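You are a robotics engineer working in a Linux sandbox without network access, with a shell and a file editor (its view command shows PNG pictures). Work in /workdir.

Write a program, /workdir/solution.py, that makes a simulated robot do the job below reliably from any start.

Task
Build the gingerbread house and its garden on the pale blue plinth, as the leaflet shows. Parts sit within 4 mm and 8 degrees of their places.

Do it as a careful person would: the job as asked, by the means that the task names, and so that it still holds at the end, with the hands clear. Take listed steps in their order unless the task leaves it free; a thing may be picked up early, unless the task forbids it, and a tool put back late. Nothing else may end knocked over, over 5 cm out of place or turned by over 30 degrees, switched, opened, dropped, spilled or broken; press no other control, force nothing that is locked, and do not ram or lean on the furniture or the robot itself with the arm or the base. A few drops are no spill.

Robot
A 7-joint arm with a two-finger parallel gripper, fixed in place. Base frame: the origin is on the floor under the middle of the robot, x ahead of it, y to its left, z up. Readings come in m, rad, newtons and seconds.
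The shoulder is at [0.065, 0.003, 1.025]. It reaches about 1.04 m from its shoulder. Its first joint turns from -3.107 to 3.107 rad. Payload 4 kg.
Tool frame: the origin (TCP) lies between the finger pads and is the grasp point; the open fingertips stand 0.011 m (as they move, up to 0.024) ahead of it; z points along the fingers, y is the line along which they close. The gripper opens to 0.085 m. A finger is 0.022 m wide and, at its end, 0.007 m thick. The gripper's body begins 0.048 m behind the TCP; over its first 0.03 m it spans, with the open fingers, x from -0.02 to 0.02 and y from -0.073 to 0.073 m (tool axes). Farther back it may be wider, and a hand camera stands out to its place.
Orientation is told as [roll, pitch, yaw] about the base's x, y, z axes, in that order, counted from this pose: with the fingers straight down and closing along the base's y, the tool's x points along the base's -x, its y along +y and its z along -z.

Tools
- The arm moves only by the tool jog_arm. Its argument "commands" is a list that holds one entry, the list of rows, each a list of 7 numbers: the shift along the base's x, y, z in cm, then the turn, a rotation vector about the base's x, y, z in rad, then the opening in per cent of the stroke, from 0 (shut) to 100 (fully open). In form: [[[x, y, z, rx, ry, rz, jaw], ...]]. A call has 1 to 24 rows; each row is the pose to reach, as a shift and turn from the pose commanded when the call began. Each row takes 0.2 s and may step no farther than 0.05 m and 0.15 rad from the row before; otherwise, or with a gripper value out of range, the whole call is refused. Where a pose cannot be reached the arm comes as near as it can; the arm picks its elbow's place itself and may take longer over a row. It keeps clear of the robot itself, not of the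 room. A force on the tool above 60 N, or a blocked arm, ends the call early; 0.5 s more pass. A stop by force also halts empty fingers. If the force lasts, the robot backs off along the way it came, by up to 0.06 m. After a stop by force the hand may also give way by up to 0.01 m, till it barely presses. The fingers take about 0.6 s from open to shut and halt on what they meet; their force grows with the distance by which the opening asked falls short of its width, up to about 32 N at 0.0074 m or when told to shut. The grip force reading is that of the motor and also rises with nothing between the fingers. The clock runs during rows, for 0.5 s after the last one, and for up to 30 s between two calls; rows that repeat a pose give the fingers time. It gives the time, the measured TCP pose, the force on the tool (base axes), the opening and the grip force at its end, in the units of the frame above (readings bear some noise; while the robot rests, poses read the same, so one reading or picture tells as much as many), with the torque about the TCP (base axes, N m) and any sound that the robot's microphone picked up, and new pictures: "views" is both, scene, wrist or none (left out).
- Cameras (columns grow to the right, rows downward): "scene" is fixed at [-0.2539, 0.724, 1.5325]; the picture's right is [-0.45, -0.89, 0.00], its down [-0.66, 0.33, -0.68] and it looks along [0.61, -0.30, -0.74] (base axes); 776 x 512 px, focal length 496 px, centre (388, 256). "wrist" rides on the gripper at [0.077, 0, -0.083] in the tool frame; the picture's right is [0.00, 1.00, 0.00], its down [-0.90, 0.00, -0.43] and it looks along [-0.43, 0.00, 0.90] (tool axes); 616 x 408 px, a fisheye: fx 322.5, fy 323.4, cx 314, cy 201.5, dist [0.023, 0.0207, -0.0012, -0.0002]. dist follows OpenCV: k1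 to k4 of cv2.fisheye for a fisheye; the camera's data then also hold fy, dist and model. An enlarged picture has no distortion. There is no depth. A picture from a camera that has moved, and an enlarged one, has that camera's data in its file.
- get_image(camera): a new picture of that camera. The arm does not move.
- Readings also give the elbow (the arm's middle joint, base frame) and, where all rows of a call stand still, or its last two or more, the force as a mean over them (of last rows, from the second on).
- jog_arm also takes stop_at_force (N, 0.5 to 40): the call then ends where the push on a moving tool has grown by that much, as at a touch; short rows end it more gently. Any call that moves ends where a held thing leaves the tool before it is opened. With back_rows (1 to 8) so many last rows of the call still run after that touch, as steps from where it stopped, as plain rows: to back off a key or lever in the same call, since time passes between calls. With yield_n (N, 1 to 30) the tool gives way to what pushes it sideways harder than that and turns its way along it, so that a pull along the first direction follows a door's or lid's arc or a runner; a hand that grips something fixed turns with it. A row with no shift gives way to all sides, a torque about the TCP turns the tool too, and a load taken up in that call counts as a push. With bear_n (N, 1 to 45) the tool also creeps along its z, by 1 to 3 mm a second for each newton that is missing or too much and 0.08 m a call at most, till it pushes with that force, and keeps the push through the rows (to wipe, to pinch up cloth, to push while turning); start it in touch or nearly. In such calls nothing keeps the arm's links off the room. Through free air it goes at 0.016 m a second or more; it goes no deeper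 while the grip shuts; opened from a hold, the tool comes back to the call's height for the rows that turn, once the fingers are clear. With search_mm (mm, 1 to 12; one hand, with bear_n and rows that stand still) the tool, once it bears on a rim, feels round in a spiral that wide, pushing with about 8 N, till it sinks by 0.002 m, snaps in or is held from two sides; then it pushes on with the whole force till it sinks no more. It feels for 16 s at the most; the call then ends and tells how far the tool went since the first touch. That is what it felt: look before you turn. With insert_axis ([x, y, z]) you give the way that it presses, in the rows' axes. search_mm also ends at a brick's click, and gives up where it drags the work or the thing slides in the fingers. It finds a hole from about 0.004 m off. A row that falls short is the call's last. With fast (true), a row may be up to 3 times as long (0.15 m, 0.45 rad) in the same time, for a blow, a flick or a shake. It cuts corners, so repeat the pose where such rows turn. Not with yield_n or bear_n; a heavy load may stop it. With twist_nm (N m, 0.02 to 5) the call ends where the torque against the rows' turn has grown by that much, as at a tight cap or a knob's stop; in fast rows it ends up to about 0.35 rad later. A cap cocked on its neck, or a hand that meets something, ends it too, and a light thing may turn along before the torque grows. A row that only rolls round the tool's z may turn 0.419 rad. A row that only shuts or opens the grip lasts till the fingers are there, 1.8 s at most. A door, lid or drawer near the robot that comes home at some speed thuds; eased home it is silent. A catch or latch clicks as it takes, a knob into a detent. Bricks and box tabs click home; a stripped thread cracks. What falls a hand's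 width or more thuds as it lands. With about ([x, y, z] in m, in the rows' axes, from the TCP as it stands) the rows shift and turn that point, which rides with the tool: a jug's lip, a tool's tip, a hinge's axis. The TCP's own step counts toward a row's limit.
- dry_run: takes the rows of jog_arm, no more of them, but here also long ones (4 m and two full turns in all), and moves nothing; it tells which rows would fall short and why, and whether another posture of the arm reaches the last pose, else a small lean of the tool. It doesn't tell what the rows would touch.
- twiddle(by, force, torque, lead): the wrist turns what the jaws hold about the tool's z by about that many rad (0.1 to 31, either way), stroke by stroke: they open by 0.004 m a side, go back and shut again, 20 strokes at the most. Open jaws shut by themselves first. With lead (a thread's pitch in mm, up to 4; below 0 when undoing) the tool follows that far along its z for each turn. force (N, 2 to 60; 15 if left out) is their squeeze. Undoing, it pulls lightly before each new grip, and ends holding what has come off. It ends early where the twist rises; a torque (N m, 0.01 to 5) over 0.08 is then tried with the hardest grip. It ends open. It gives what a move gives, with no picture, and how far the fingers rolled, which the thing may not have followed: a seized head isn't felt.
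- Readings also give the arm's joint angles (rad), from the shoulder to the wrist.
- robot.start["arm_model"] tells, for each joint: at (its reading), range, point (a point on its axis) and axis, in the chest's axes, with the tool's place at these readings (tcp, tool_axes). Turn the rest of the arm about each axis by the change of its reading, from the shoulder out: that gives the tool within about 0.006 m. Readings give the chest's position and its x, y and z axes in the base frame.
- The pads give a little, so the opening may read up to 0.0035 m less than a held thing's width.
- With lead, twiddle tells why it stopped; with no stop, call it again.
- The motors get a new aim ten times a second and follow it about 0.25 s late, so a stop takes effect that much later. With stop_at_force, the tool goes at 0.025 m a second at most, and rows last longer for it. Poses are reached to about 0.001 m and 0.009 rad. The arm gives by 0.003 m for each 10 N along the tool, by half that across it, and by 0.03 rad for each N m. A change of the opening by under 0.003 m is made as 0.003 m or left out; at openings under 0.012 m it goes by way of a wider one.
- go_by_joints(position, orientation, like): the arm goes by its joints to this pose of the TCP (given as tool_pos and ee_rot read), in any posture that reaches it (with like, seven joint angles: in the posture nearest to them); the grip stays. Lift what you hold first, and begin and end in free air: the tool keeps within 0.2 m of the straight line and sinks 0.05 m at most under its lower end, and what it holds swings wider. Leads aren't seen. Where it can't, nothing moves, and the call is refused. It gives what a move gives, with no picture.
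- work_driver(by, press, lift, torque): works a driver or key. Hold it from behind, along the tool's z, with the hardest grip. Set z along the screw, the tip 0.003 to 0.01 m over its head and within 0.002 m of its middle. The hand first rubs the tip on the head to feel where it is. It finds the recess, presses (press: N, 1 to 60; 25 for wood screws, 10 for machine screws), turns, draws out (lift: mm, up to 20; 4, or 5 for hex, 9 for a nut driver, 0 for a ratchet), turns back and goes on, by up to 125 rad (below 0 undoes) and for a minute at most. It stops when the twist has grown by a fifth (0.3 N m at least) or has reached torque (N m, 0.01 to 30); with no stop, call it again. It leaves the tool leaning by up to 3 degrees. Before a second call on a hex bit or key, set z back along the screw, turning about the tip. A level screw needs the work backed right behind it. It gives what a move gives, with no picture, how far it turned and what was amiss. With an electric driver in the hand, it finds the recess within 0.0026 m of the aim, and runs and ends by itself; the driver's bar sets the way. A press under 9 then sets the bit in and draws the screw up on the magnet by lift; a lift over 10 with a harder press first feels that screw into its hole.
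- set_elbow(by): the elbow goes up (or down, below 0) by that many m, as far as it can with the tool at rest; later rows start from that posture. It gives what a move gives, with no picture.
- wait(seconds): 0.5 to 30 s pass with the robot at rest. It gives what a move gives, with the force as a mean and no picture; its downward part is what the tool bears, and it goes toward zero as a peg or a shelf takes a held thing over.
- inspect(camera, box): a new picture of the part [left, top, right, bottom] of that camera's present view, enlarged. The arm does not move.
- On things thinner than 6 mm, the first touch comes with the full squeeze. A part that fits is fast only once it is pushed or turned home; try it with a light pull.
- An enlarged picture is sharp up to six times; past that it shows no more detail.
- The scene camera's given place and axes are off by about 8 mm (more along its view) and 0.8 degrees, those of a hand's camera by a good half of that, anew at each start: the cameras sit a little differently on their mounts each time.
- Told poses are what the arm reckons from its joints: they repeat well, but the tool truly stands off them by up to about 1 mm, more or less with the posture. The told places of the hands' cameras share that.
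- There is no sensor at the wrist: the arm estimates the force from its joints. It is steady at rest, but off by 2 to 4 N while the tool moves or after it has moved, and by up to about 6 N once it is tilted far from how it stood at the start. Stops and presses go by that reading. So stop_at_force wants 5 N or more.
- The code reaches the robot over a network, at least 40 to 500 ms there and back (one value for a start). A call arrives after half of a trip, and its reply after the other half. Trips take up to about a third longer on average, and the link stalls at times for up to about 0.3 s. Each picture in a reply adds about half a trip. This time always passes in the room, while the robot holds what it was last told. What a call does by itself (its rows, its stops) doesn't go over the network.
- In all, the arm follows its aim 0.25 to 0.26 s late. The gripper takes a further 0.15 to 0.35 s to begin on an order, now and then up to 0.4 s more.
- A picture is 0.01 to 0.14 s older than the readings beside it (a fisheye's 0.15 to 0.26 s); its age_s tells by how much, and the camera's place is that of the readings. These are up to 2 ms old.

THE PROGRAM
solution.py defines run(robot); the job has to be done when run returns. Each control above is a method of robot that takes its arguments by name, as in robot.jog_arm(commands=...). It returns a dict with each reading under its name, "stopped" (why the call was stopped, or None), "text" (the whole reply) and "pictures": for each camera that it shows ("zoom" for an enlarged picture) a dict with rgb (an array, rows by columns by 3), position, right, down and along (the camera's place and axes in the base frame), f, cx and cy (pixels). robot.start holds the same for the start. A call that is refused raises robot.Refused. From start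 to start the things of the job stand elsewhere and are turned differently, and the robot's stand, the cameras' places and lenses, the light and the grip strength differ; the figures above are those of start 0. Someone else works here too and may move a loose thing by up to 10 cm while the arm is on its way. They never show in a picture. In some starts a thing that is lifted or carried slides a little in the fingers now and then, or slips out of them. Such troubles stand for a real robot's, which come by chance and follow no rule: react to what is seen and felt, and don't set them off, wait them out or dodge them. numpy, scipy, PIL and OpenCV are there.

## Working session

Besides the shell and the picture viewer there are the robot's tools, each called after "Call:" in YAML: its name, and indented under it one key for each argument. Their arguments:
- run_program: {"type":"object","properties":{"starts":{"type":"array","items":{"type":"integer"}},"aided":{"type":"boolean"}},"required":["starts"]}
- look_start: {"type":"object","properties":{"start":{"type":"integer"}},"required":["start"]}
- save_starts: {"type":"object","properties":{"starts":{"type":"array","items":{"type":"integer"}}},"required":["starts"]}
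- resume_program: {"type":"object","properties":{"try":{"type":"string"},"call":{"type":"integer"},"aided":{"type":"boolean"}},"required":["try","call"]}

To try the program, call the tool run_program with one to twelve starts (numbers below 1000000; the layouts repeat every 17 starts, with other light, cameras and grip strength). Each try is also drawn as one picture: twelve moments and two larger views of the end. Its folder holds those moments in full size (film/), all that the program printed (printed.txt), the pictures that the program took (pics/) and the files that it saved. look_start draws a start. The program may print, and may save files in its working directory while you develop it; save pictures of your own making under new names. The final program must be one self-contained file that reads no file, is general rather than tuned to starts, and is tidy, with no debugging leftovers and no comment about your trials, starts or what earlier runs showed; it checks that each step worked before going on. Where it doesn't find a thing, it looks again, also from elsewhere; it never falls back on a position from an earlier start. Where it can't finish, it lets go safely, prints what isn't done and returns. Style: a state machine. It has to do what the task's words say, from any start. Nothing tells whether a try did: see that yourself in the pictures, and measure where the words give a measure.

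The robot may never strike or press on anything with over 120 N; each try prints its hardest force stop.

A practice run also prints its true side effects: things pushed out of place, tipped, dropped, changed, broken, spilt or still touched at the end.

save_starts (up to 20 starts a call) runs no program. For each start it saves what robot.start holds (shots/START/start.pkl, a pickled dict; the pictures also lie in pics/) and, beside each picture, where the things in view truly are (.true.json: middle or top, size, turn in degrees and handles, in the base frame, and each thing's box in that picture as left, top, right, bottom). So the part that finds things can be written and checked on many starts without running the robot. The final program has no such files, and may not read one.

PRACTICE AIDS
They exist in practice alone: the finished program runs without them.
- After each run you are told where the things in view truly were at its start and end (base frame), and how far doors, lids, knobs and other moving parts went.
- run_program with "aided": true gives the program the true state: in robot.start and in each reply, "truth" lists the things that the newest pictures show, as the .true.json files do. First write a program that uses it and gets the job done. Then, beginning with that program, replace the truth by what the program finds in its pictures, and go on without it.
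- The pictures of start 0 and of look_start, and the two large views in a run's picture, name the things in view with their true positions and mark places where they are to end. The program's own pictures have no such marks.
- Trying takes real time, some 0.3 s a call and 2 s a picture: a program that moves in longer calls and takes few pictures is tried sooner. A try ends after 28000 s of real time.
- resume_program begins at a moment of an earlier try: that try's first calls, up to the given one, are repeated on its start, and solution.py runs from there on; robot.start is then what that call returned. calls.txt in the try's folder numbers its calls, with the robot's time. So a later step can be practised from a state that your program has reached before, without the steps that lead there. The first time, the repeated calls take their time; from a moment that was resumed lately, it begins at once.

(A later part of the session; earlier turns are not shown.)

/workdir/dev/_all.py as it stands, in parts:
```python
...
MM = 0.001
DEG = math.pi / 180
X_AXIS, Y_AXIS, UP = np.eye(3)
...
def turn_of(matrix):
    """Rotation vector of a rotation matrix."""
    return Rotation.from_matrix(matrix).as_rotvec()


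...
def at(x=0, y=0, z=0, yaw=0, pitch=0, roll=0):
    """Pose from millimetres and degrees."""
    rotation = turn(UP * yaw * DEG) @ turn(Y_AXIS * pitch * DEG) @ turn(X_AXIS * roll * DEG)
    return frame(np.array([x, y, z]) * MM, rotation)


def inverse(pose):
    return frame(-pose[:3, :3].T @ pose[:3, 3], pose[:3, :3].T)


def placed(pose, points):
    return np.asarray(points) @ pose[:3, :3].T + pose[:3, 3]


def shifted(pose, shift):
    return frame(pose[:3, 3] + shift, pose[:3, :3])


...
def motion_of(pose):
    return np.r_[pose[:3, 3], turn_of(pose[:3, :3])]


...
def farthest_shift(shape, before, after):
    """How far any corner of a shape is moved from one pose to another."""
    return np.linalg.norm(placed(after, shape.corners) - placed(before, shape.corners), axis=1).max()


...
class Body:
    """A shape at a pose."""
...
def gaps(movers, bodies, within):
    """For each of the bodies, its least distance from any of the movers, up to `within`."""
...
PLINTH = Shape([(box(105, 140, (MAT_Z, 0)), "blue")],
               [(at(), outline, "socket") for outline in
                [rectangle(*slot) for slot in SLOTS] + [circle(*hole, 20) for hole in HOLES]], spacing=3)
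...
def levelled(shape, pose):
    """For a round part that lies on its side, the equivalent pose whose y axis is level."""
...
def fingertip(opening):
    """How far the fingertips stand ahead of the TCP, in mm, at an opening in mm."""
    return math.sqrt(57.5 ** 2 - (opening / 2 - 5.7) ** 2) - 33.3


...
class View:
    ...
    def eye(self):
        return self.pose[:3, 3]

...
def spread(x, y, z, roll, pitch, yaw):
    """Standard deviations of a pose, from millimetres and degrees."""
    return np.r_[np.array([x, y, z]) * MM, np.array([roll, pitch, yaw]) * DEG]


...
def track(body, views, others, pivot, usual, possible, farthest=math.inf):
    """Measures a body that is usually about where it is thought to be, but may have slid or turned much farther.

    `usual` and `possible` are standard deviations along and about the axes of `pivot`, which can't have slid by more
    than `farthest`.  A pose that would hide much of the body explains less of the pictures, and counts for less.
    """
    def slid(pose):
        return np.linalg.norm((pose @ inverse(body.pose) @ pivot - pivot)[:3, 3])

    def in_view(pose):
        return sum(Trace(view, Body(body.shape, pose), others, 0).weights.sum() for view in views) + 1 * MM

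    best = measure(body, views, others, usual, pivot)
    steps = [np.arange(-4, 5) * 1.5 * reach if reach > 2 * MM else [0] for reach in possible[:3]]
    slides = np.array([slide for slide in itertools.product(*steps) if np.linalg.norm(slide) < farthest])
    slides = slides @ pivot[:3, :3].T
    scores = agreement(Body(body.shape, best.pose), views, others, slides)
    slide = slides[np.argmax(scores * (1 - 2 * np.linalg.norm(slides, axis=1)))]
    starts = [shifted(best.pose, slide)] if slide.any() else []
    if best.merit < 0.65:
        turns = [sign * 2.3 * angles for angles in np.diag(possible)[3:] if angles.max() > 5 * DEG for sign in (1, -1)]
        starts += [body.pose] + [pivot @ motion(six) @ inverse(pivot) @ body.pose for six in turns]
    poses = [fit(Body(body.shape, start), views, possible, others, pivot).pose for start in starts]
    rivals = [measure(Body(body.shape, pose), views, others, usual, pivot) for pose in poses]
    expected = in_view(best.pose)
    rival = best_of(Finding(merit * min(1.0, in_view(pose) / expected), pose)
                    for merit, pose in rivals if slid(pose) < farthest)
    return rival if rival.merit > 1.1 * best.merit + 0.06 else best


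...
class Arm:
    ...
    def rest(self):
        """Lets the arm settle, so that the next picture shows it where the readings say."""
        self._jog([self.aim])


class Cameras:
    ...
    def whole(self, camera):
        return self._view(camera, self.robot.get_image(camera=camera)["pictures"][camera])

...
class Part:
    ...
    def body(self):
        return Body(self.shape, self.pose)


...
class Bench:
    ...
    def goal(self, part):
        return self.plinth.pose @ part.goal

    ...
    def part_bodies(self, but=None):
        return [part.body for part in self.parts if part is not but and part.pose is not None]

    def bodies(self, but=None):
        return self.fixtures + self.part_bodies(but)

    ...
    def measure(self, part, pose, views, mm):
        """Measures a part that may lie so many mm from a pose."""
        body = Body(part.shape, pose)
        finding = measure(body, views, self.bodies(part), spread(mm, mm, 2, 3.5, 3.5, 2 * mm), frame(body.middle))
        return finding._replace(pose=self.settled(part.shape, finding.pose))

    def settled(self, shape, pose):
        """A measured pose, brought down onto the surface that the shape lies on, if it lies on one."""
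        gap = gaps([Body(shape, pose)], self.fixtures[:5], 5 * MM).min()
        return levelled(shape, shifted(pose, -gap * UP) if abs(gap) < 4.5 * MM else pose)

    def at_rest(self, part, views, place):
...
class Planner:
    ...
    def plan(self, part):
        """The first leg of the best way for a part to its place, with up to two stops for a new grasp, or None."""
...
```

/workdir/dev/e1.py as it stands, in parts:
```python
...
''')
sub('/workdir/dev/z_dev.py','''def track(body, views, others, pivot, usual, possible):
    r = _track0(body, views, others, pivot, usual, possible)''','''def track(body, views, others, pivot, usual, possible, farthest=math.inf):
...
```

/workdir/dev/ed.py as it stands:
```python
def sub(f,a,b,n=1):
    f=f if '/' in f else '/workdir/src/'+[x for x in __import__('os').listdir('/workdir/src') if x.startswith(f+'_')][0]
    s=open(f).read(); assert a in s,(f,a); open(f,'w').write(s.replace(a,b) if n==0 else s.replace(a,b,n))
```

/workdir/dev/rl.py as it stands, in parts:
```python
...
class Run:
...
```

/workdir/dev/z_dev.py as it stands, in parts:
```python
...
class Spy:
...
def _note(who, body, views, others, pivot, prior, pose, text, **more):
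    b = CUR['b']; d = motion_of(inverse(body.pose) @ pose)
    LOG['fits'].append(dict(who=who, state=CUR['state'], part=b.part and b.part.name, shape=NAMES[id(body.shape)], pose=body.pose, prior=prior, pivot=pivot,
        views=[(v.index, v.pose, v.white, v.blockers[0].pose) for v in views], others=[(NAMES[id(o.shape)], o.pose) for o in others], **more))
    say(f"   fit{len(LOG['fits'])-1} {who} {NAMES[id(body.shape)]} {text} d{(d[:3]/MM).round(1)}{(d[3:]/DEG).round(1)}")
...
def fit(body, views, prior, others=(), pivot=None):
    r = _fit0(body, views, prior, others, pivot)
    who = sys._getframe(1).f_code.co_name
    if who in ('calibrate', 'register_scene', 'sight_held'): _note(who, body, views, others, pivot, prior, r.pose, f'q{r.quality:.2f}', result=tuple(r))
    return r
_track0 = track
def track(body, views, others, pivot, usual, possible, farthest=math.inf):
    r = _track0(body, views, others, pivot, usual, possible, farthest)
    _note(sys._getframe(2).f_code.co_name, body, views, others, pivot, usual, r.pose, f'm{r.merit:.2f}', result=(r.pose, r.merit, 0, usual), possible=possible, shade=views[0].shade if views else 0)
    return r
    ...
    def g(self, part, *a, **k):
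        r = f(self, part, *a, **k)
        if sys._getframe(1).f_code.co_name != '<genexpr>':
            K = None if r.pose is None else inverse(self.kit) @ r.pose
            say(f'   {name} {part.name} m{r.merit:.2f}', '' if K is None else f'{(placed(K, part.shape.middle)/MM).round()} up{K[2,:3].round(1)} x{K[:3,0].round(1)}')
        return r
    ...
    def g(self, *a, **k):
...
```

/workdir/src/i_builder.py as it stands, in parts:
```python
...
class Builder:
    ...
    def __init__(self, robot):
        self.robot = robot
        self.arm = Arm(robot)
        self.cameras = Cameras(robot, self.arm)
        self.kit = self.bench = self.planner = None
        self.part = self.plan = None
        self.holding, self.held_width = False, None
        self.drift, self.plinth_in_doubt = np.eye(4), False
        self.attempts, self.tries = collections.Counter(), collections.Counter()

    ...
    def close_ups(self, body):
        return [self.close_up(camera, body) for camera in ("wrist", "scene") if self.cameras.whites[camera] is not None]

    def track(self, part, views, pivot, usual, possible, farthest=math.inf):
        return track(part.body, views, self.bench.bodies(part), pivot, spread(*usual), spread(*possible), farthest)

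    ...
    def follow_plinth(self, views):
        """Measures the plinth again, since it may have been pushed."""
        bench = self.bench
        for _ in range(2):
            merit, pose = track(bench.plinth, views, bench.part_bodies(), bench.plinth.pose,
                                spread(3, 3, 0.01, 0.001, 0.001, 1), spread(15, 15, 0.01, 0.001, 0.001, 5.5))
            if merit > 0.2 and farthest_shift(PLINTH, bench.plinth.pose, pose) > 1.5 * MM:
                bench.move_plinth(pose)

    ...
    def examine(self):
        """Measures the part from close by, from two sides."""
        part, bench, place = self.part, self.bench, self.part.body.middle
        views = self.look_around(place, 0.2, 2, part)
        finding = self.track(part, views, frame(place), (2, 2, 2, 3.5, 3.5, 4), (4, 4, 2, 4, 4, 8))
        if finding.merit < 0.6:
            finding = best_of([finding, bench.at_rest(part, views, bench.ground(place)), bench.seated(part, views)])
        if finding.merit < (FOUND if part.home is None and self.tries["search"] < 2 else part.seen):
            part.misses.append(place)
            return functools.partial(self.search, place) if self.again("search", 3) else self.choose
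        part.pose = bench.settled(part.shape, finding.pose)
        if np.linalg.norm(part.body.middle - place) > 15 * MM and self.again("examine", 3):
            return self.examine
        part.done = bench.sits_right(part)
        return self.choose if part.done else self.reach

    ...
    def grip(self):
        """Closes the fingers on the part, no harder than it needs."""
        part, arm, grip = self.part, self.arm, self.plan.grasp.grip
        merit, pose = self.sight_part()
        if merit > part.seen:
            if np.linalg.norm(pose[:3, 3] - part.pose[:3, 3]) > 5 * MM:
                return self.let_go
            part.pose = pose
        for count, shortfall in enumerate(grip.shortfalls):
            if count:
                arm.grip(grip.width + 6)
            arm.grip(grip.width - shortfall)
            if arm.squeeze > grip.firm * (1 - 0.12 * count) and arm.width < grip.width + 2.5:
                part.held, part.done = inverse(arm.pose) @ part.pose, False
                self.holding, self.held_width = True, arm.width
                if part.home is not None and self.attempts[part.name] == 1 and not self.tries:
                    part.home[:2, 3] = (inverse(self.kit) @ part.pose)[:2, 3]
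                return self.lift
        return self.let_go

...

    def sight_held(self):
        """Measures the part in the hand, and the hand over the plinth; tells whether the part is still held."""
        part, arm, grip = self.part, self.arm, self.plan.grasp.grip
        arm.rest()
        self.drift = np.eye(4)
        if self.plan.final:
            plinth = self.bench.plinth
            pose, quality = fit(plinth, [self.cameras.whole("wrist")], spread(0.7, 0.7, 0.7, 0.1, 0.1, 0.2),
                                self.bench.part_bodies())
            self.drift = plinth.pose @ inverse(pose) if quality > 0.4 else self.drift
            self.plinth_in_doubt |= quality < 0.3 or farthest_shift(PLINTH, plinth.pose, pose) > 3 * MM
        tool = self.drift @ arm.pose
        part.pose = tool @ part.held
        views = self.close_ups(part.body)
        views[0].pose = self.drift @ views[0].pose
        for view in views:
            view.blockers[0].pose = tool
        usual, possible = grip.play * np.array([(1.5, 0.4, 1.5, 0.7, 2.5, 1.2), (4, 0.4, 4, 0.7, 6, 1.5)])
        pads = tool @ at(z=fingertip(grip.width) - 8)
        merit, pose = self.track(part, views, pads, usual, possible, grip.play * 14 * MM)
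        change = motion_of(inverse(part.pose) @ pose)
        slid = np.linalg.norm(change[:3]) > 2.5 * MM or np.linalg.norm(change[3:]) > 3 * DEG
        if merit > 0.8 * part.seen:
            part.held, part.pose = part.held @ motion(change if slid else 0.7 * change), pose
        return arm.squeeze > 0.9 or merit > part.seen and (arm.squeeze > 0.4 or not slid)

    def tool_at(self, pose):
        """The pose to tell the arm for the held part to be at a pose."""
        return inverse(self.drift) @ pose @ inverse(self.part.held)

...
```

View /workdir/pics/m.png

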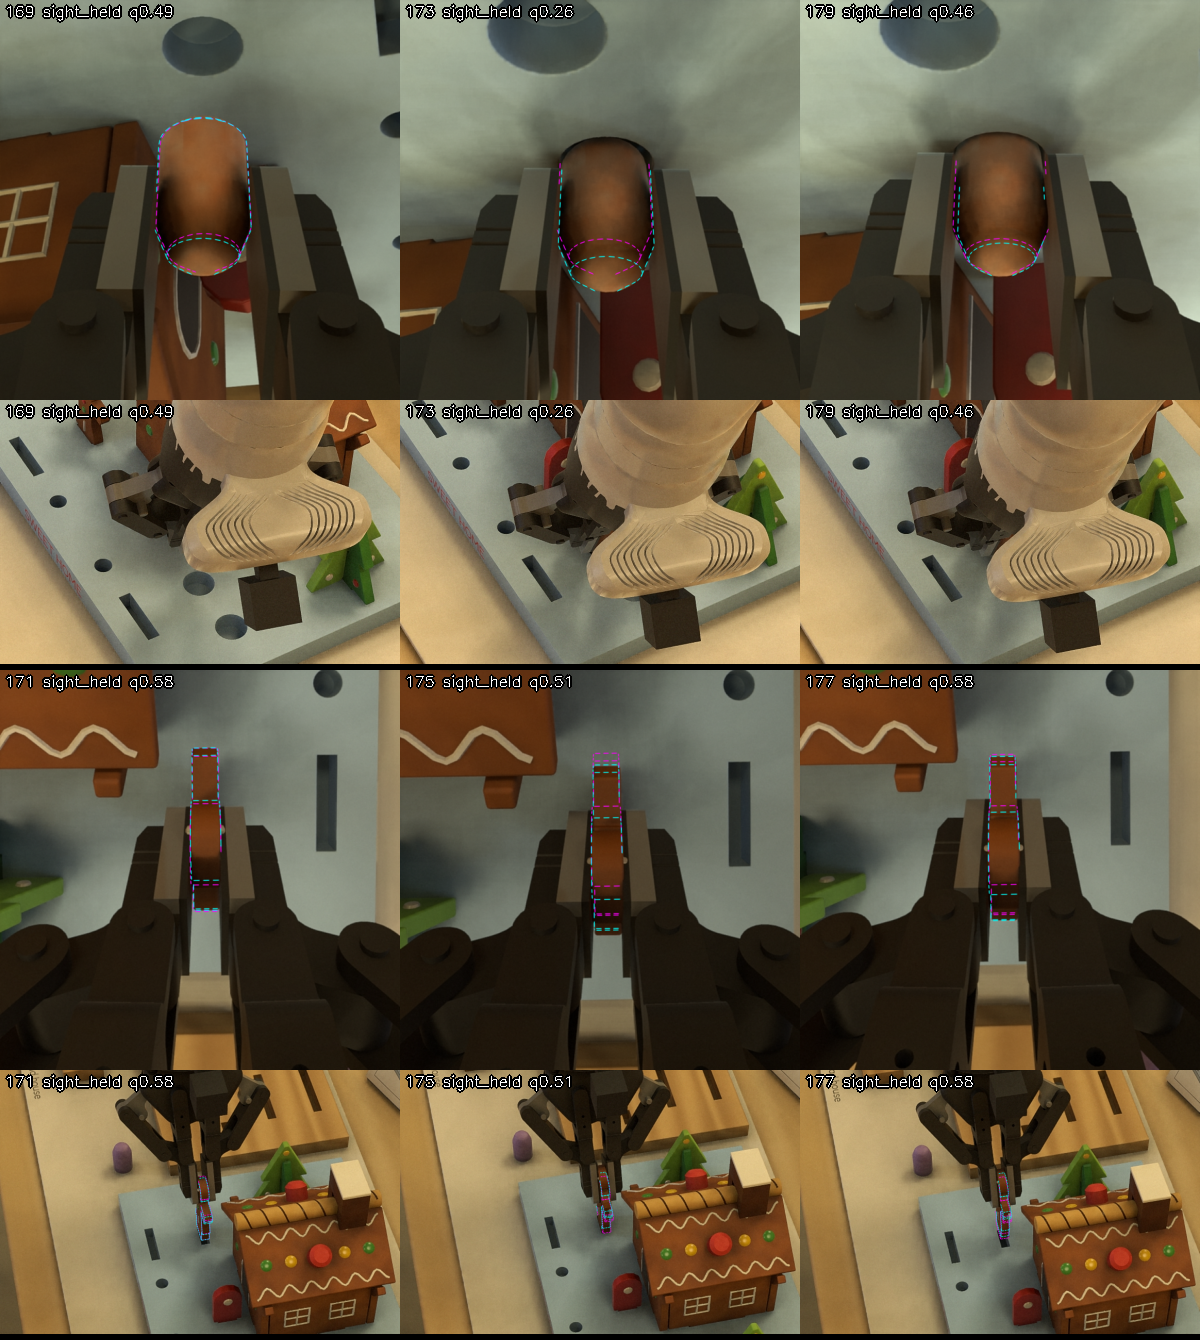

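```bash
cd /workdir/dev && cat > e5.py <<'E'
from ed import sub
sub('c','def track(body, views, others, pivot, usual, possible, farthest=math.inf):','def track(body, views, others, pivot, usual, possible, limit=math.inf):')
sub('c','''which can't have slid by more
    than `farthest`.  A pose that would hide much of the body explains less of the pictures, and counts for less.
    """
    def slid(pose):
        return np.linalg.norm((pose @ inverse(body.pose) @ pivot - pivot)[:3, 3])
''','''which slides by `limit` times
    the latter at most.  A pose that would hide much of the body explains less of the pictures, and counts for less.
    """
    def allowed(slide):
        return (np.abs(slide @ pivot[:3, :3]) < limit * possible[:3]).all()
''')
sub('c','''    slides = np.array([slide for slide in itertools.product(*steps) if np.linalg.norm(slide) < farthest])
    slides = slides @ pivot[:3, :3].T
''','''    slides = np.array(list(filter(allowed, np.array(list(itertools.product(*steps))) @ pivot[:3, :3].T)))
''')
sub('c','for merit, pose in rivals if slid(pose) < farthest)','for merit, pose in rivals if allowed((pose @ inverse(body.pose) @ pivot - pivot)[:3, 3]))')
sub('i','''    def track(self, part, views, pivot, usual, possible, farthest=math.inf):
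        return track(part.body, views, self.bench.bodies(part), pivot, spread(*usual), spread(*possible), farthest)''','''    def track(self, part, views, pivot, usual, possible, limit=math.inf):
        return track(part.body, views, self.bench.bodies(part), pivot, spread(*usual), spread(*possible), limit)''')
sub('/workdir/dev/z_dev.py','farthest','limit',0)
sub('/workdir/dev/z_dev.py','limit_shift','farthest_shift',0) if 'limit_shift' in open('/workdir/dev/z_dev.py').read() else None
s=open('/workdir/src/i_builder.py').read();i=s.index('    def sight_held(self):');j=s.index('    def tool_at(self')
s=s[:i]+'''    def sight_plinth(self):
        """Measures over the plinth how far the tool truly stands off its told pose."""
        plinth = self.bench.plinth
        pose, quality = fit(plinth, [self.cameras.whole("wrist")], spread(0.7, 0.7, 0.7, 0.1, 0.1, 0.2),
                            self.bench.part_bodies())
        self.plinth_in_doubt |= quality < 0.3 or farthest_shift(PLINTH, plinth.pose, pose) > 3 * MM
        return plinth.pose @ inverse(pose) if quality > 0.4 else np.eye(4)

    def sight_held(self):
        """Measures the part in the hand, and tells whether it is still held.

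        Each fit starts from where the part was gripped or has last clearly slid to, so that errors don't add up.
        Between the pads a part turns, or slides up or down, much more readily than it slides sideways.
        """
        part, arm, grip = self.part, self.arm, self.plan.grasp.grip
        arm.rest()
        self.drift = self.sight_plinth() if self.plan.final else np.eye(4)
        tool = self.drift @ arm.pose
        part.pose = tool @ self.anchor
        views = self.close_ups(part.body)
        views[0].pose = self.drift @ views[0].pose
        for view in views:
            view.blockers[0].pose = tool
        usual, possible = grip.play * np.array([(0.5, 0.4, 1.5, 0.7, 2, 1.2), (2.2, 0.5, 4, 0.7, 6, 1.5)])
        pads = tool @ at(z=fingertip(grip.width) - 8, pitch=math.atan2(-tool[2, 0], -tool[2, 2]) / DEG)
        merit, pose = self.track(part, views, pads, usual, possible, 3.5)
        change = motion_of(inverse(part.pose) @ pose)
        slid = np.linalg.norm(change[:3]) > 2.5 * MM or np.linalg.norm(change[3:]) > 3 * DEG
        if merit > 0.8 * part.seen:
            part.held = inverse(tool) @ pose
            self.anchor = part.held if slid else self.anchor
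        part.pose = tool @ part.held
        return arm.squeeze > 0.9 or merit > part.seen and (arm.squeeze > 0.4 or not slid)

'''+s[j:]
open('/workdir/src/i_builder.py','w').write(s)
sub('i','''                self.holding, self.held_width = True, arm.width
''','''                self.holding, self.held_width, self.anchor = True, arm.width, part.held
''')
sub('i','self.holding, self.held_width = False, None','self.holding, self.held_width, self.anchor = False, None, None')
sub('/workdir/dev/z_dev.py',"'register_scene', 'sight_held'): _note(who,","'register_scene', 'sight_plinth'): _note(who.replace('plinth', 'held'),")
# no snapping over the socket
sub('f','return finding._replace(pose=self.settled(part.shape, finding.pose))','return finding._replace(pose=self.settled(part, finding.pose))')
sub('f','''    def settled(self, shape, pose):
        """A measured pose, brought down onto the surface that the shape lies on, if it lies on one."""
        gap = gaps([Body(shape, pose)], self.fixtures[:5], 5 * MM).min()
        return levelled(shape, shifted(pose, -gap * UP) if abs(gap) < 4.5 * MM else pose)
''','''    def settled(self, part, pose):
        """A measured pose, brought onto the surface that the part lies on, unless it may stick in its socket."""
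        gap = gaps([Body(part.shape, pose)], self.fixtures[:5], 5 * MM).min()
        rests = abs(gap) < 4.5 * MM and np.linalg.norm((pose - self.goal(part))[:2, 3]) > 8 * MM
        return levelled(part.shape, shifted(pose, -gap * UP) if rests else pose)
''')
sub('i','bench.settled(part.shape, finding.pose)','bench.settled(part, finding.pose)')
E
python e5.py; cat > t46.py <<'E'
from rl import *
from multiprocessing import Pool
def job(d):
    R=Run(os.path.basename(d));out=[];anchor=None;prev=None;n=0
    for k,f in enumerate(R.fits):
        if f['shape']=='PLINTH': continue
        if f['who']!='sight_held': prev=f['state'];continue
        tool=f['views'][0][3]
        if prev=='grip': anchor=a0=inverse(tool)@f['pose'];n=0
        prev=f['state']
        b,V,prior,O,pv,r=R.fit(k)
        for v in V: v.shade=f['shade']
        play=.25 if f['shape']=='CANDY' else 1
        u,p=play*np.array([(UX,.4,1.5,.7,UP_,1.2),(2.2,.5,4,.7,6,1.5)])
        pads=pv@at(pitch=math.atan2(-tool[2,0],-tool[2,2])/DEG)
        b.pose=tool@anchor;m,pose=track(b,V,O,pads,spread(*u),spread(*p),3.5)
        c=motion_of(inverse(b.pose)@pose)
        if m>.1 and (np.linalg.norm(c[:3])>2.5*MM or np.linalg.norm(c[3:])>3*DEG): anchor=inverse(tool)@pose
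        tip=np.array([0,0,b.shape.low[2]]);g=lambda q:((placed(q,tip)-placed(tool@a0,tip))@pads[:3,:3]/MM)*[1,1,-1]
        n+=f['state']=='insert'
        pit=lambda q:turn_of(q[:3,:3]@(tool@a0)[:3,:3].T)@pads[:3,1]/DEG
        out.append(dict(run=os.path.basename(d),k=k,state=f['state'],n=n,shape=f['shape'],old=np.r_[g(r.pose),pit(r.pose)],new=np.r_[g(pose),pit(pose)],mo=r.quality,mn=m,zz=pads[2,2]))
    return out
UX,UP_=float(sys.argv[1]),float(sys.argv[2])
if __name__=='__main__':
    D=sorted(sum([glob.glob(f'/workdir/runs/{a}*') for a in sys.argv[3:]],[]))
    rows=sum(Pool(2).map(job,D,1),[]);pickle.dump(rows,open('t46.pkl','wb'))
    for s in sorted({r['shape'] for r in rows}):
        a=[r for r in rows if r['shape']==s and r['state']=='align' and r['n']==0]
        o,n=(np.array([r[w] for r in a]) for w in ('old','new'))
        print(f'{s:14}',len(a),'old',o.mean(0).round(1),o.std(0).round(1),np.abs(o[:,0]).max().round(1),'new',n.mean(0).round(1),n.std(0).round(1),np.abs(n[:,0]).max().round(1))
    print(min(abs(r['zz']) for r in rows))
E
time OMP_NUM_THREADS=1 python t46.py 0.5 2 028
```

```text
CANDY          19 old [0.2 0.2 0.  0.1] [0.5 0.4 0.7 0.7] 1.0 new [ 0.2  0.  -0.1  0.2] [0.3 0.1 0.2 0.3] 0.7
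CHIMNEY        10 old [ 0.4  0.3  0.7 -0.6] [0.4 0.5 1.3 0.3] 0.9 new [ 0.4  0.3  0.6 -0.5] [0.4 0.5 1.3 0.3] 0.9
DARK_TREE      20 old [ 0.1 -0.2 -0.   0.6] [0.6 0.5 0.6 0.9] 1.6 new [ 0.1 -0.2  0.   0.4] [0.7 0.5 0.5 0.8] 1.7
DOOR           10 old [-0.1  0.1  0.7 -0.9] [0.4 0.3 0.4 0.3] 0.9 new [-0.   0.2  0.6 -0.5] [0.5 0.3 0.3 0.3] 0.8
DOOR_GABLE     10 old [-0.3  0.1  0.1 -0.1] [0.6 0.5 0.8 0.2] 1.0 new [-0.2  0.1  0.1 -0.1] [0.6 0.5 0.8 0.2] 1.1
FENCE          20 old [-1.   0.2 -0.1 -1. ] [0.9 0.4 0.9 2.5] 2.8 new [-0.5  0.2  0.2 -0.8] [0.8 0.3 0.7 2.6] 2.0
FIGURE         10 old [-0.4  0.3 -0.5 -0.4] [0.9 0.6 0.7 1. ] 2.1 new [-0.3  0.4 -0.5 -0.3] [0.7 0.5 0.5 0.8] 1.4
LIGHT_TREE     20 old [0.2 0.3 0.8 0. ] [0.7 0.4 0.7 0.3] 1.3 new [ 0.1  0.3  0.8 -0. ] [0.7 0.4 0.7 0.3] 1.2
ORANGE_GUMDROP 13 old [1.3 0.1 0.5 2. ] [1.3 0.5 0.8 1.7] 3.8 new [0.6 0.1 0.3 1.1] [0.9 0.4 0.6 1.8] 2.5
PANEL          20 old [ 0.4 -0.   0.3  0. ] [0.5 0.5 1.  0.4] 1.2 new [0.3 0.  0.3 0. ] [0.4 0.4 1.  0.4] 1.1
PURPLE_GUMDROP 10 old [ 0.4  0.4  0.6 -0.3] [0.4 0.4 0.5 0.8] 1.0 new [0.4 0.3 0.4 0.2] [0.3 0.4 0.3 0.5] 1.0
ROLL           10 old [ 1.1 -0.2  1.9  0.9] [0.8 0.6 0.8 0.7] 2.6 new [ 0.7 -0.3  1.8  1. ] [0.6 0.4 0.8 0.6] 2.1
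WALL           22 old [ 0.2  0.5  0.3 -0.2] [0.9 0.6 0.8 0.6] 2.4 new [ 0.   0.4  0.4 -0.2] [0.6 0.6 0.8 0.5] 1.3
WINDOW_GABLE   10 old [-0.  -0.2  0.8 -0.1] [0.8 0.4 0.5 0.4] 1.5 new [ 0.  -0.3  0.8 -0.1] [0.8 0.4 0.5 0.4] 1.7
0.8118448465222242
real	2m3.585s
user	3m50.526s
sys	0m2.639s
```

```bash
cd /workdir; ls; ls dev; wc -l src/*.py; cat dev/mk.py
```

```text
dev
pics
runs
shots
solution.py
src
src_bak1
src_bak2
src_bak3
start0
_all.py
cols.pkl
e1.py
e2.py
e3.py
e4.py
e5.py
ed.py
kits.pkl
lay.py
lc.sh
ld.py
lg.py
lib0.py
lo.sh
loose0.pkl
mk.py
mont.py
rl.py
sm.sh
t1.py
t10.py
t11.py
t12.py
t13.py
t14.py
t15.py
t16.py
t17.py
t18.py
t19.py
t2.py
t20.py
t21.py
t22.py
t23.py
t24.py
t25.py
t26.py
t27.py
t28.py
t29.py
t3.py
t30.py
t31.py
t32.py
t33.py
t34.py
t35.py
t36.py
t37.py
t38.py
t39.py
t4.py
t40.py
t41.py
t42.py
t43.py
t44.py
t45.py
t46.pkl
t46.py
t5.py
t6.py
t7.py
t8.py
t9.py
vis0.py
x_grip.py
x_look.py
x_roll.py
x_survey.py
x_unc.py
z_dev.py
   269 src/a_geometry.py
   117 src/b_kit.py
   345 src/c_vision.py
   218 src/e_arm.py
   252 src/f_parts.py
   222 src/h_plan.py
   502 src/i_builder.py
  1925 total
"""mk.py [stop=N] [resume=RUNDIR:K] [final]"""
import sys,glob,pickle
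o=dict(a.split('=') if '=' in a else (a,1) for a in sys.argv[1:])
s=''.join(open(f).read() for f in sorted(glob.glob('/workdir/src/[a-y]_*.py')))
if 'final' not in o:
    s+=open('/workdir/dev/z_dev.py').read()
    if 'stop' in o: s+=f"STOP_AFTER={o['stop']}\n"
    if 'skip' in o: s+='SKIP=True\n'
    if 'resume' in o:
        d,k=o['resume'].split(':');d=glob.glob(f'/workdir/runs/{d}*')[0];L=pickle.load(open(d+'/log.pkl','rb'))
        S=[x for x in L['snaps'] if sum(q[1] for q in x['parts'])==int(k)][0] if not k.startswith('c') else [x for x in L['snaps'] if x['calls']==int(k[1:])][0]
        S['start']=L['start'];s+=f"RESUME={pickle.dumps(S).hex()!r}\n";print(d,'call',S['calls'])
    if 'extra' in o: s+=open('/workdir/dev/'+o['extra']).read()
open('/workdir/solution.py','w').write(s);compile(s,'s','exec')
```

```bash
cd /workdir; cat dev/t46.py; cat dev/sm.sh; cat dev/lc.sh; cat dev/lo.sh; ls tries 2>/dev/null | tail -30
```

```text
from rl import *
from multiprocessing import Pool
def job(d):
    R=Run(os.path.basename(d));out=[];anchor=None;prev=None;n=0
    for k,f in enumerate(R.fits):
        if f['shape']=='PLINTH': continue
        if f['who']!='sight_held': prev=f['state'];continue
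        tool=f['views'][0][3]
        if prev=='grip': anchor=a0=inverse(tool)@f['pose'];n=0
        prev=f['state']
        b,V,prior,O,pv,r=R.fit(k)
        for v in V: v.shade=f['shade']
        play=.25 if f['shape']=='CANDY' else 1
        u,p=play*np.array([(UX,.4,1.5,.7,UP_,1.2),(2.2,.5,4,.7,6,1.5)])
        pads=pv@at(pitch=math.atan2(-tool[2,0],-tool[2,2])/DEG)
        b.pose=tool@anchor;m,pose=track(b,V,O,pads,spread(*u),spread(*p),3.5)
        c=motion_of(inverse(b.pose)@pose)
        if m>.1 and (np.linalg.norm(c[:3])>2.5*MM or np.linalg.norm(c[3:])>3*DEG): anchor=inverse(tool)@pose
        tip=np.array([0,0,b.shape.low[2]]);g=lambda q:((placed(q,tip)-placed(tool@a0,tip))@pads[:3,:3]/MM)*[1,1,-1]
        n+=f['state']=='insert'
        pit=lambda q:turn_of(q[:3,:3]@(tool@a0)[:3,:3].T)@pads[:3,1]/DEG
        out.append(dict(run=os.path.basename(d),k=k,state=f['state'],n=n,shape=f['shape'],old=np.r_[g(r.pose),pit(r.pose)],new=np.r_[g(pose),pit(pose)],mo=r.quality,mn=m,zz=pads[2,2]))
    return out
UX,UP_=float(sys.argv[1]),float(sys.argv[2])
if __name__=='__main__':
    D=sorted(sum([glob.glob(f'/workdir/runs/{a}*') for a in sys.argv[3:]],[]))
    rows=sum(Pool(2).map(job,D,1),[]);pickle.dump(rows,open('t46.pkl','wb'))
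    for s in sorted({r['shape'] for r in rows}):
        a=[r for r in rows if r['shape']==s and r['state']=='align' and r['n']==0]
        o,n=(np.array([r[w] for r in a]) for w in ('old','new'))
        print(f'{s:14}',len(a),'old',o.mean(0).round(1),o.std(0).round(1),np.abs(o[:,0]).max().round(1),'new',n.mean(0).round(1),n.std(0).round(1),np.abs(n[:,0]).max().round(1))
    print(min(abs(r['zz']) for r in rows))
#!/bin/bash
# sm.sh RUNPREFIX : the unusual events of each run
for d in /workdir/runs/$1*; do echo "== $(basename $d) $(tail -1 $d/calls.txt)"; awk '
/^\[/{st=$4; if($4=="reach"||$4=="examine"){p=$5" "$6" "$7; sub(/ w[0-9].*/,"",p)}}
/^\[/&&$4~/^(search|withdraw|let_go|lost|recover|set_aside|check_plinth)$/{printf "%s %s(%s); ",$1,$4,p}
/^\[/&&$4=="grip"&&/False$/{printf "%s detour(%s); ",$1,p}
/^\[/&&$4=="examine"&&prev=="choose"&&last~/done=False/&&prev2=="check"{printf "%s recheck(%s); ",$1,p}
/SOUND|REFUSED|SHORT|Traceback/{printf "%s(%s,%s); ",$1,st,p}
/^\[/{prev2=prev;prev=$4;last=$0}
END{print ""}' $d/log.txt | cut -c1-${2:-900}; done
#!/bin/bash
/workdir/dev/lo.sh $1 $2 $3 ${4:-150} | grep -v "^$" | sed -e 's/jog_arm stopped in row//' -e 's/the force on the tool changed by as much as was aske/F/' -e 's/ done=False//' -e 's/sight_held //' -e 's/\. /.0 /g' -e 's/ t[0-9]*\]/]/'
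#!/bin/bash
# lo.sh RUN FROM_CALL TO_CALL : compact log
awk -v a=${2:-0} -v b=${3:-99999} '/^\[/{c=substr($1,2)+0} c>=a&&c<=b' /workdir/runs/$1*/log.txt | grep -v "sight_held PLINTH" | sed -e 's/ sd\[.*//' -e 's/  */ /g' -e 's/\[ /[/g' -e 's/ c[0-9]*\]/]/' | awk '/^ merit/{printf " m%s",$2;next}{printf "\n%s",$0}END{print ""}' | cut -c1-${4:-170}
```

```bash
cd /workdir; sed -n 1,260p src/i_builder.py
```

```text
# ---------------------------------------------------------------------------------------------------- the job

PLINTH_TOP = np.array(list(itertools.product(range(-95, 96, 10), range(-130, 131, 10), [0]))) * MM
GENTLY = {"speed": 0.025, "stop_at_force": 12}
NUDGES = [(0, 0), (0, 0), (0, -0.9), (0, 0.9), (1.4, 0), (-1.4, 0)]
FOUND = 0.3
MOST_ATTEMPTS = 8


class Builder:
    """The state machine.  Each state is a method that does one step, checks it, and returns the next state."""

    def __init__(self, robot):
        self.robot = robot
        self.arm = Arm(robot)
        self.cameras = Cameras(robot, self.arm)
        self.kit = self.bench = self.planner = None
        self.part = self.plan = None
        self.holding, self.held_width, self.anchor = False, None, None
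        self.drift, self.plinth_in_doubt = np.eye(4), False
        self.attempts, self.tries = collections.Counter(), collections.Counter()

    def run(self):
        state = self.find_kit
        while state is not None:
            try:
                state = state()
            except (Stopped, self.robot.Refused) as trouble:
                state = functools.partial(self.recover, trouble)

    def again(self, what, most):
        """Counts one more try at something, and tells whether that is still allowed."""
        self.tries[what] += 1
        return self.tries[what] <= most

    # ------------------------------------------------------------------------------------------------ helpers

    def heading_of(self, point):
        x, y, _ = point - self.arm.shoulder
        return math.atan2(y, x)

    def stand_by(self, heading):
        """Brings the tool high over the table, toward a heading, with the elbow up."""
        side = -math.copysign(1, self.arm.joints[6])
        for reach, twist in itertools.product((0.44, 0.5), (1.2, 0.6, 2.0, -1.2)):
            goal = frame(self.arm.shoulder + [reach * math.cos(heading), reach * math.sin(heading), 0.03],
                         turn(UP * (heading + side * twist)) @ DOWN)
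            with contextlib.suppress(self.robot.Refused):
                return self.arm.swing(goal)
        return self.arm.travel(self.arm.course(self.arm.aim, goal))

    def go(self, goal):
        """Takes the hand up, across and down to a pose, clear of everything."""
        first, *arch = self.planner.crossing(goal, self.part if self.holding else None)
        if first[2, 3] > self.arm.aim[2, 3] + 1 * MM:
            self.arm.move(first)
        self.arm.travel(arch)
        if np.linalg.norm(arch[-1][:3, 3] - goal[:3, 3]) > 0.1 * MM:
            self.arm.move(goal)

    def balance(self, camera, views):
        """Takes the plinth's blue as the reference for a camera's colours."""
        points, bodies = placed(self.kit, PLINTH_TOP), self.bench.part_bodies() if self.bench else ()
        pixels = [view.project(points[view.sees(points, bodies)]) for view in views]
        logs = [view.sample(view.logs, seen[None])[0] for view, seen in zip(views, pixels) if len(seen)]
        self.cameras.whites[camera] = np.median(np.vstack(logs), 0)
        for view in views:
            view.white = self.cameras.whites[camera]

    def look_around(self, target, distance, count, part=None):
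        """Wrist pictures of a point from several sides; enlarged ones if they are of a part."""
        views = []
        for tool in self.planner.viewpoints(target, distance, count, part):
            self.go(tool)
            self.arm.rest()
            views.append(self.cameras.whole("wrist") if part is None else self.close_up("wrist", part.body, 0.02))
        return views

    def close_up(self, camera, body, margin=0.012):
        """An enlarged picture of a body, which may lie in the hand's shadow."""
        corners = box(*zip(body.shape.low - margin, body.shape.high + margin))
        view = self.cameras.close_up(camera, placed(body.pose, corners))
        view.shade = 1.0
        return view

    def close_ups(self, body):
        return [self.close_up(camera, body) for camera in ("wrist", "scene") if self.cameras.whites[camera] is not None]

    def track(self, part, views, pivot, usual, possible, limit=math.inf):
        return track(part.body, views, self.bench.bodies(part), pivot, spread(*usual), spread(*possible), limit)

    # ------------------------------------------------------------------------------------------------ getting ready

    def find_kit(self):
        """Finds the plinth roughly, in the scene camera's picture or else in the wrist camera's."""
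        heading = self.heading_of(self.arm.pose[:3, 3])
        for camera, change in (("scene", None), ("scene", 0.8), ("wrist", None), ("scene", -0.8), ("wrist", None)):
            if change is not None:
                self.stand_by(heading + change)
            result = find_plinth(self.cameras.whole(camera), self.arm.shoulder, range(0, 360, 5))
            if result.quality > 0.68:
                self.kit = result.pose
                return self.calibrate
        return self.finish

    def calibrate(self):
        """Looks at the plinth from five sides, to learn just where it is and how the wrist camera sits."""
        self.stand_by(self.heading_of(self.arm.pose[:3, 3]))
        side, tools, views, plinths = -math.copysign(1, self.arm.joints[6]), [], [], []
        for heading, tilt in ((90, 0.15), (70, 0.7), (180, 0.3), (-90, 0.15), (-70, 0.7)):
            middle = self.kit[:3, 3]
            tool = self.cameras.tool_for(middle, 0.29, self.heading_of(middle) + side * heading * DEG, tilt)
            self.arm.travel(self.arm.course(self.arm.aim, tool))
            self.arm.rest()
            view = self.cameras.whole("wrist")
            result = fit(Body(PLINTH, self.kit), [view], spread(6, 6, 6, 1, 1, 1))
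            if result.quality < 0.68:
                yaw = round(math.atan2(self.kit[1, 0], self.kit[0, 0]) / DEG)
                result = find_plinth(view, self.arm.shoulder, (yaw - 3, yaw, yaw + 3))
            result = fit(Body(PLINTH, result.pose), [view], spread(2, 2, 2, 0.7, 0.7, 0.7))
            if result.quality > 0.68:
                self.kit = result.pose
                tools.append(view.pose @ inverse(self.cameras.mount))
                views.append(view)
                plinths.append(result.pose)
        residual = math.inf
        if len(views) > 3:
            error, self.kit, residual = calibrate(tools, views, plinths, self.cameras.mount)
        if residual > 1 * MM:
            return self.find_kit if self.again("calibration", 2) else self.finish
        self.cameras.errors["wrist"] = error
        for view in views:
            view.pose = view.pose @ error
        self.balance("wrist", views)
        self.bench = Bench(self.kit)
        self.planner = Planner(self.arm, self.cameras, self.bench)
        return functools.partial(self.survey, views)

    def register_scene(self):
        """Learns from the plinth how the scene camera sits, if it now has a good view of it."""
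        view = self.close_up("scene", self.bench.plinth, 0.025)
        bodies, top = self.bench.part_bodies(), placed(self.kit, PLINTH_TOP)
        yaw = round(math.atan2(self.kit[1, 0], self.kit[0, 0]) / DEG)
        result = find_plinth(view, self.arm.shoulder, (yaw - 3, yaw, yaw + 3))
        result = fit(Body(PLINTH, result.pose), [view], spread(2, 2, 4, 0.7, 0.7, 0.7))
        correction = self.kit @ inverse(result.pose)
        view.pose, told = correction @ view.pose, view.pose
        if result.quality > 0.65 and view.sees(top, bodies).mean() > 0.75:
            self.cameras.errors["scene"] = self.cameras.errors["scene"] @ inverse(told) @ view.pose
            self.balance("scene", [view])

    def survey(self, views=()):
        """Looks over the whole table for the parts that lie loose."""
        views = list(views)
        for side in (1, -1):
            views += self.look_around(self.bench.point(0, side * 330, MAT_Z), 0.38, 2)
            if self.cameras.whites["scene"] is None:
                self.register_scene()
            if self.cameras.whites["scene"] is not None:
                far_side = self.kit @ at(y=-side * 300)
                views.append(self.cameras.close_up("scene", placed(far_side, box(210, 230, 20) * MM)))
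        for part in self.bench.parts:
            if part.pose is None:
                merit, pose = self.bench.locate(part, views)
                part.pose = pose if merit > FOUND else None
        return self.choose

    def follow_plinth(self, views):
        """Measures the plinth again, since it may have been pushed."""
        bench = self.bench
        for _ in range(2):
            merit, pose = track(bench.plinth, views, bench.part_bodies(), bench.plinth.pose,
                                spread(3, 3, 0.01, 0.001, 0.001, 1), spread(15, 15, 0.01, 0.001, 0.001, 5.5))
            if merit > 0.2 and farthest_shift(PLINTH, bench.plinth.pose, pose) > 1.5 * MM:
                bench.move_plinth(pose)

    def check_plinth(self):
        """Looks from three sides whether the plinth is still where it was."""
        self.plinth_in_doubt = False
        self.follow_plinth(self.look_around(self.bench.plinth.middle, 0.3, 3))
        return self.choose

    # ------------------------------------------------------------------------------------------------ one part

    def choose(self):
        """Takes up the first part that is not in its place yet."""
        if self.plinth_in_doubt:
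            return self.check_plinth
        self.part = next((part for part in self.bench.parts if not part.done), None)
        if self.part is None:
            return self.review
        self.tries.clear()
        self.attempts[self.part.name] += 1
        if self.attempts[self.part.name] > MOST_ATTEMPTS:
            return self.finish
        if self.part.pose is None:
            return self.search
        return self.reach if self.part.home is not None and self.attempts[self.part.name] == 1 else self.examine

    def search(self, around=None):
        """Looks for the part near a point, and then all over the table."""
        part, bench, finding = self.part, self.bench, NOTHING
        part.pose = None
        if around is not None:
            around = bench.ground(around)
            views = self.look_around(around, 0.3, 3)
            finding = best_of([bench.locate(part, views, around), bench.seated(part, views)])
        if finding.merit < FOUND:
            distance = 0.3 + 0.03 * (self.attempts[part.name] % 3)
            views = [view for y in (-430, -220, 0, 220, 430)
                     for view in self.look_around(bench.point(0, y, 0), distance, 2)]
            finding = best_of([finding, bench.locate(part, views), bench.seated(part, views)])
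        if finding.merit < part.seen:
            return self.choose
        part.pose = finding.pose
        return self.examine

    def examine(self):
        """Measures the part from close by, from two sides."""
        part, bench, place = self.part, self.bench, self.part.body.middle
        views = self.look_around(place, 0.2, 2, part)
        finding = self.track(part, views, frame(place), (2, 2, 2, 3.5, 3.5, 4), (4, 4, 2, 4, 4, 8))
        if finding.merit < 0.6:
            finding = best_of([finding, bench.at_rest(part, views, bench.ground(place)), bench.seated(part, views)])
        if finding.merit < (FOUND if part.home is None and self.tries["search"] < 2 else part.seen):
            part.misses.append(place)
            return functools.partial(self.search, place) if self.again("search", 3) else self.choose
        part.pose = bench.settled(part, finding.pose)
        if np.linalg.norm(part.body.middle - place) > 15 * MM and self.again("examine", 3):
            return self.examine
        part.done = bench.sits_right(part)
        return self.choose if part.done else self.reach

    def sight_part(self):
        """Measures the part under the hand again, and tells the finding."""
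        self.arm.rest()
        views, pivot = [self.close_up("wrist", self.part.body)], frame(self.part.body.middle)
        return self.track(self.part, views, pivot, (1.2, 1.2, 0.5, 1, 1, 2), (4, 4, 0.5, 1, 1, 5))

    def reach(self):
        """Plans the part's move, or first the removal of what rests on it, and brings the open fingers down."""
        part = self.part = self.bench.topmost(self.part)
        self.plan = self.planner.removal(part) if part.done else self.planner.plan(part)
        if self.plan is None:
            return self.choose
        part.pose, self.arm.opening = self.plan.pick.pose, self.plan.pick.opening
        self.go(raised(part.pose @ self.plan.grasp.pose, 45))
        merit, pose = self.sight_part()
        moved = farthest_shift(part.shape, part.pose, pose)
        if merit > part.seen:
            part.pose = pose
        if merit < part.seen or moved > 6 * MM:
            return self.examine if self.again("reach", 3) else self.choose
        tool = part.pose @ self.plan.grasp.pose
        self.arm.move(raised(tool, 32), tool, **GENTLY)
        return self.grip

    def grip(self):
```

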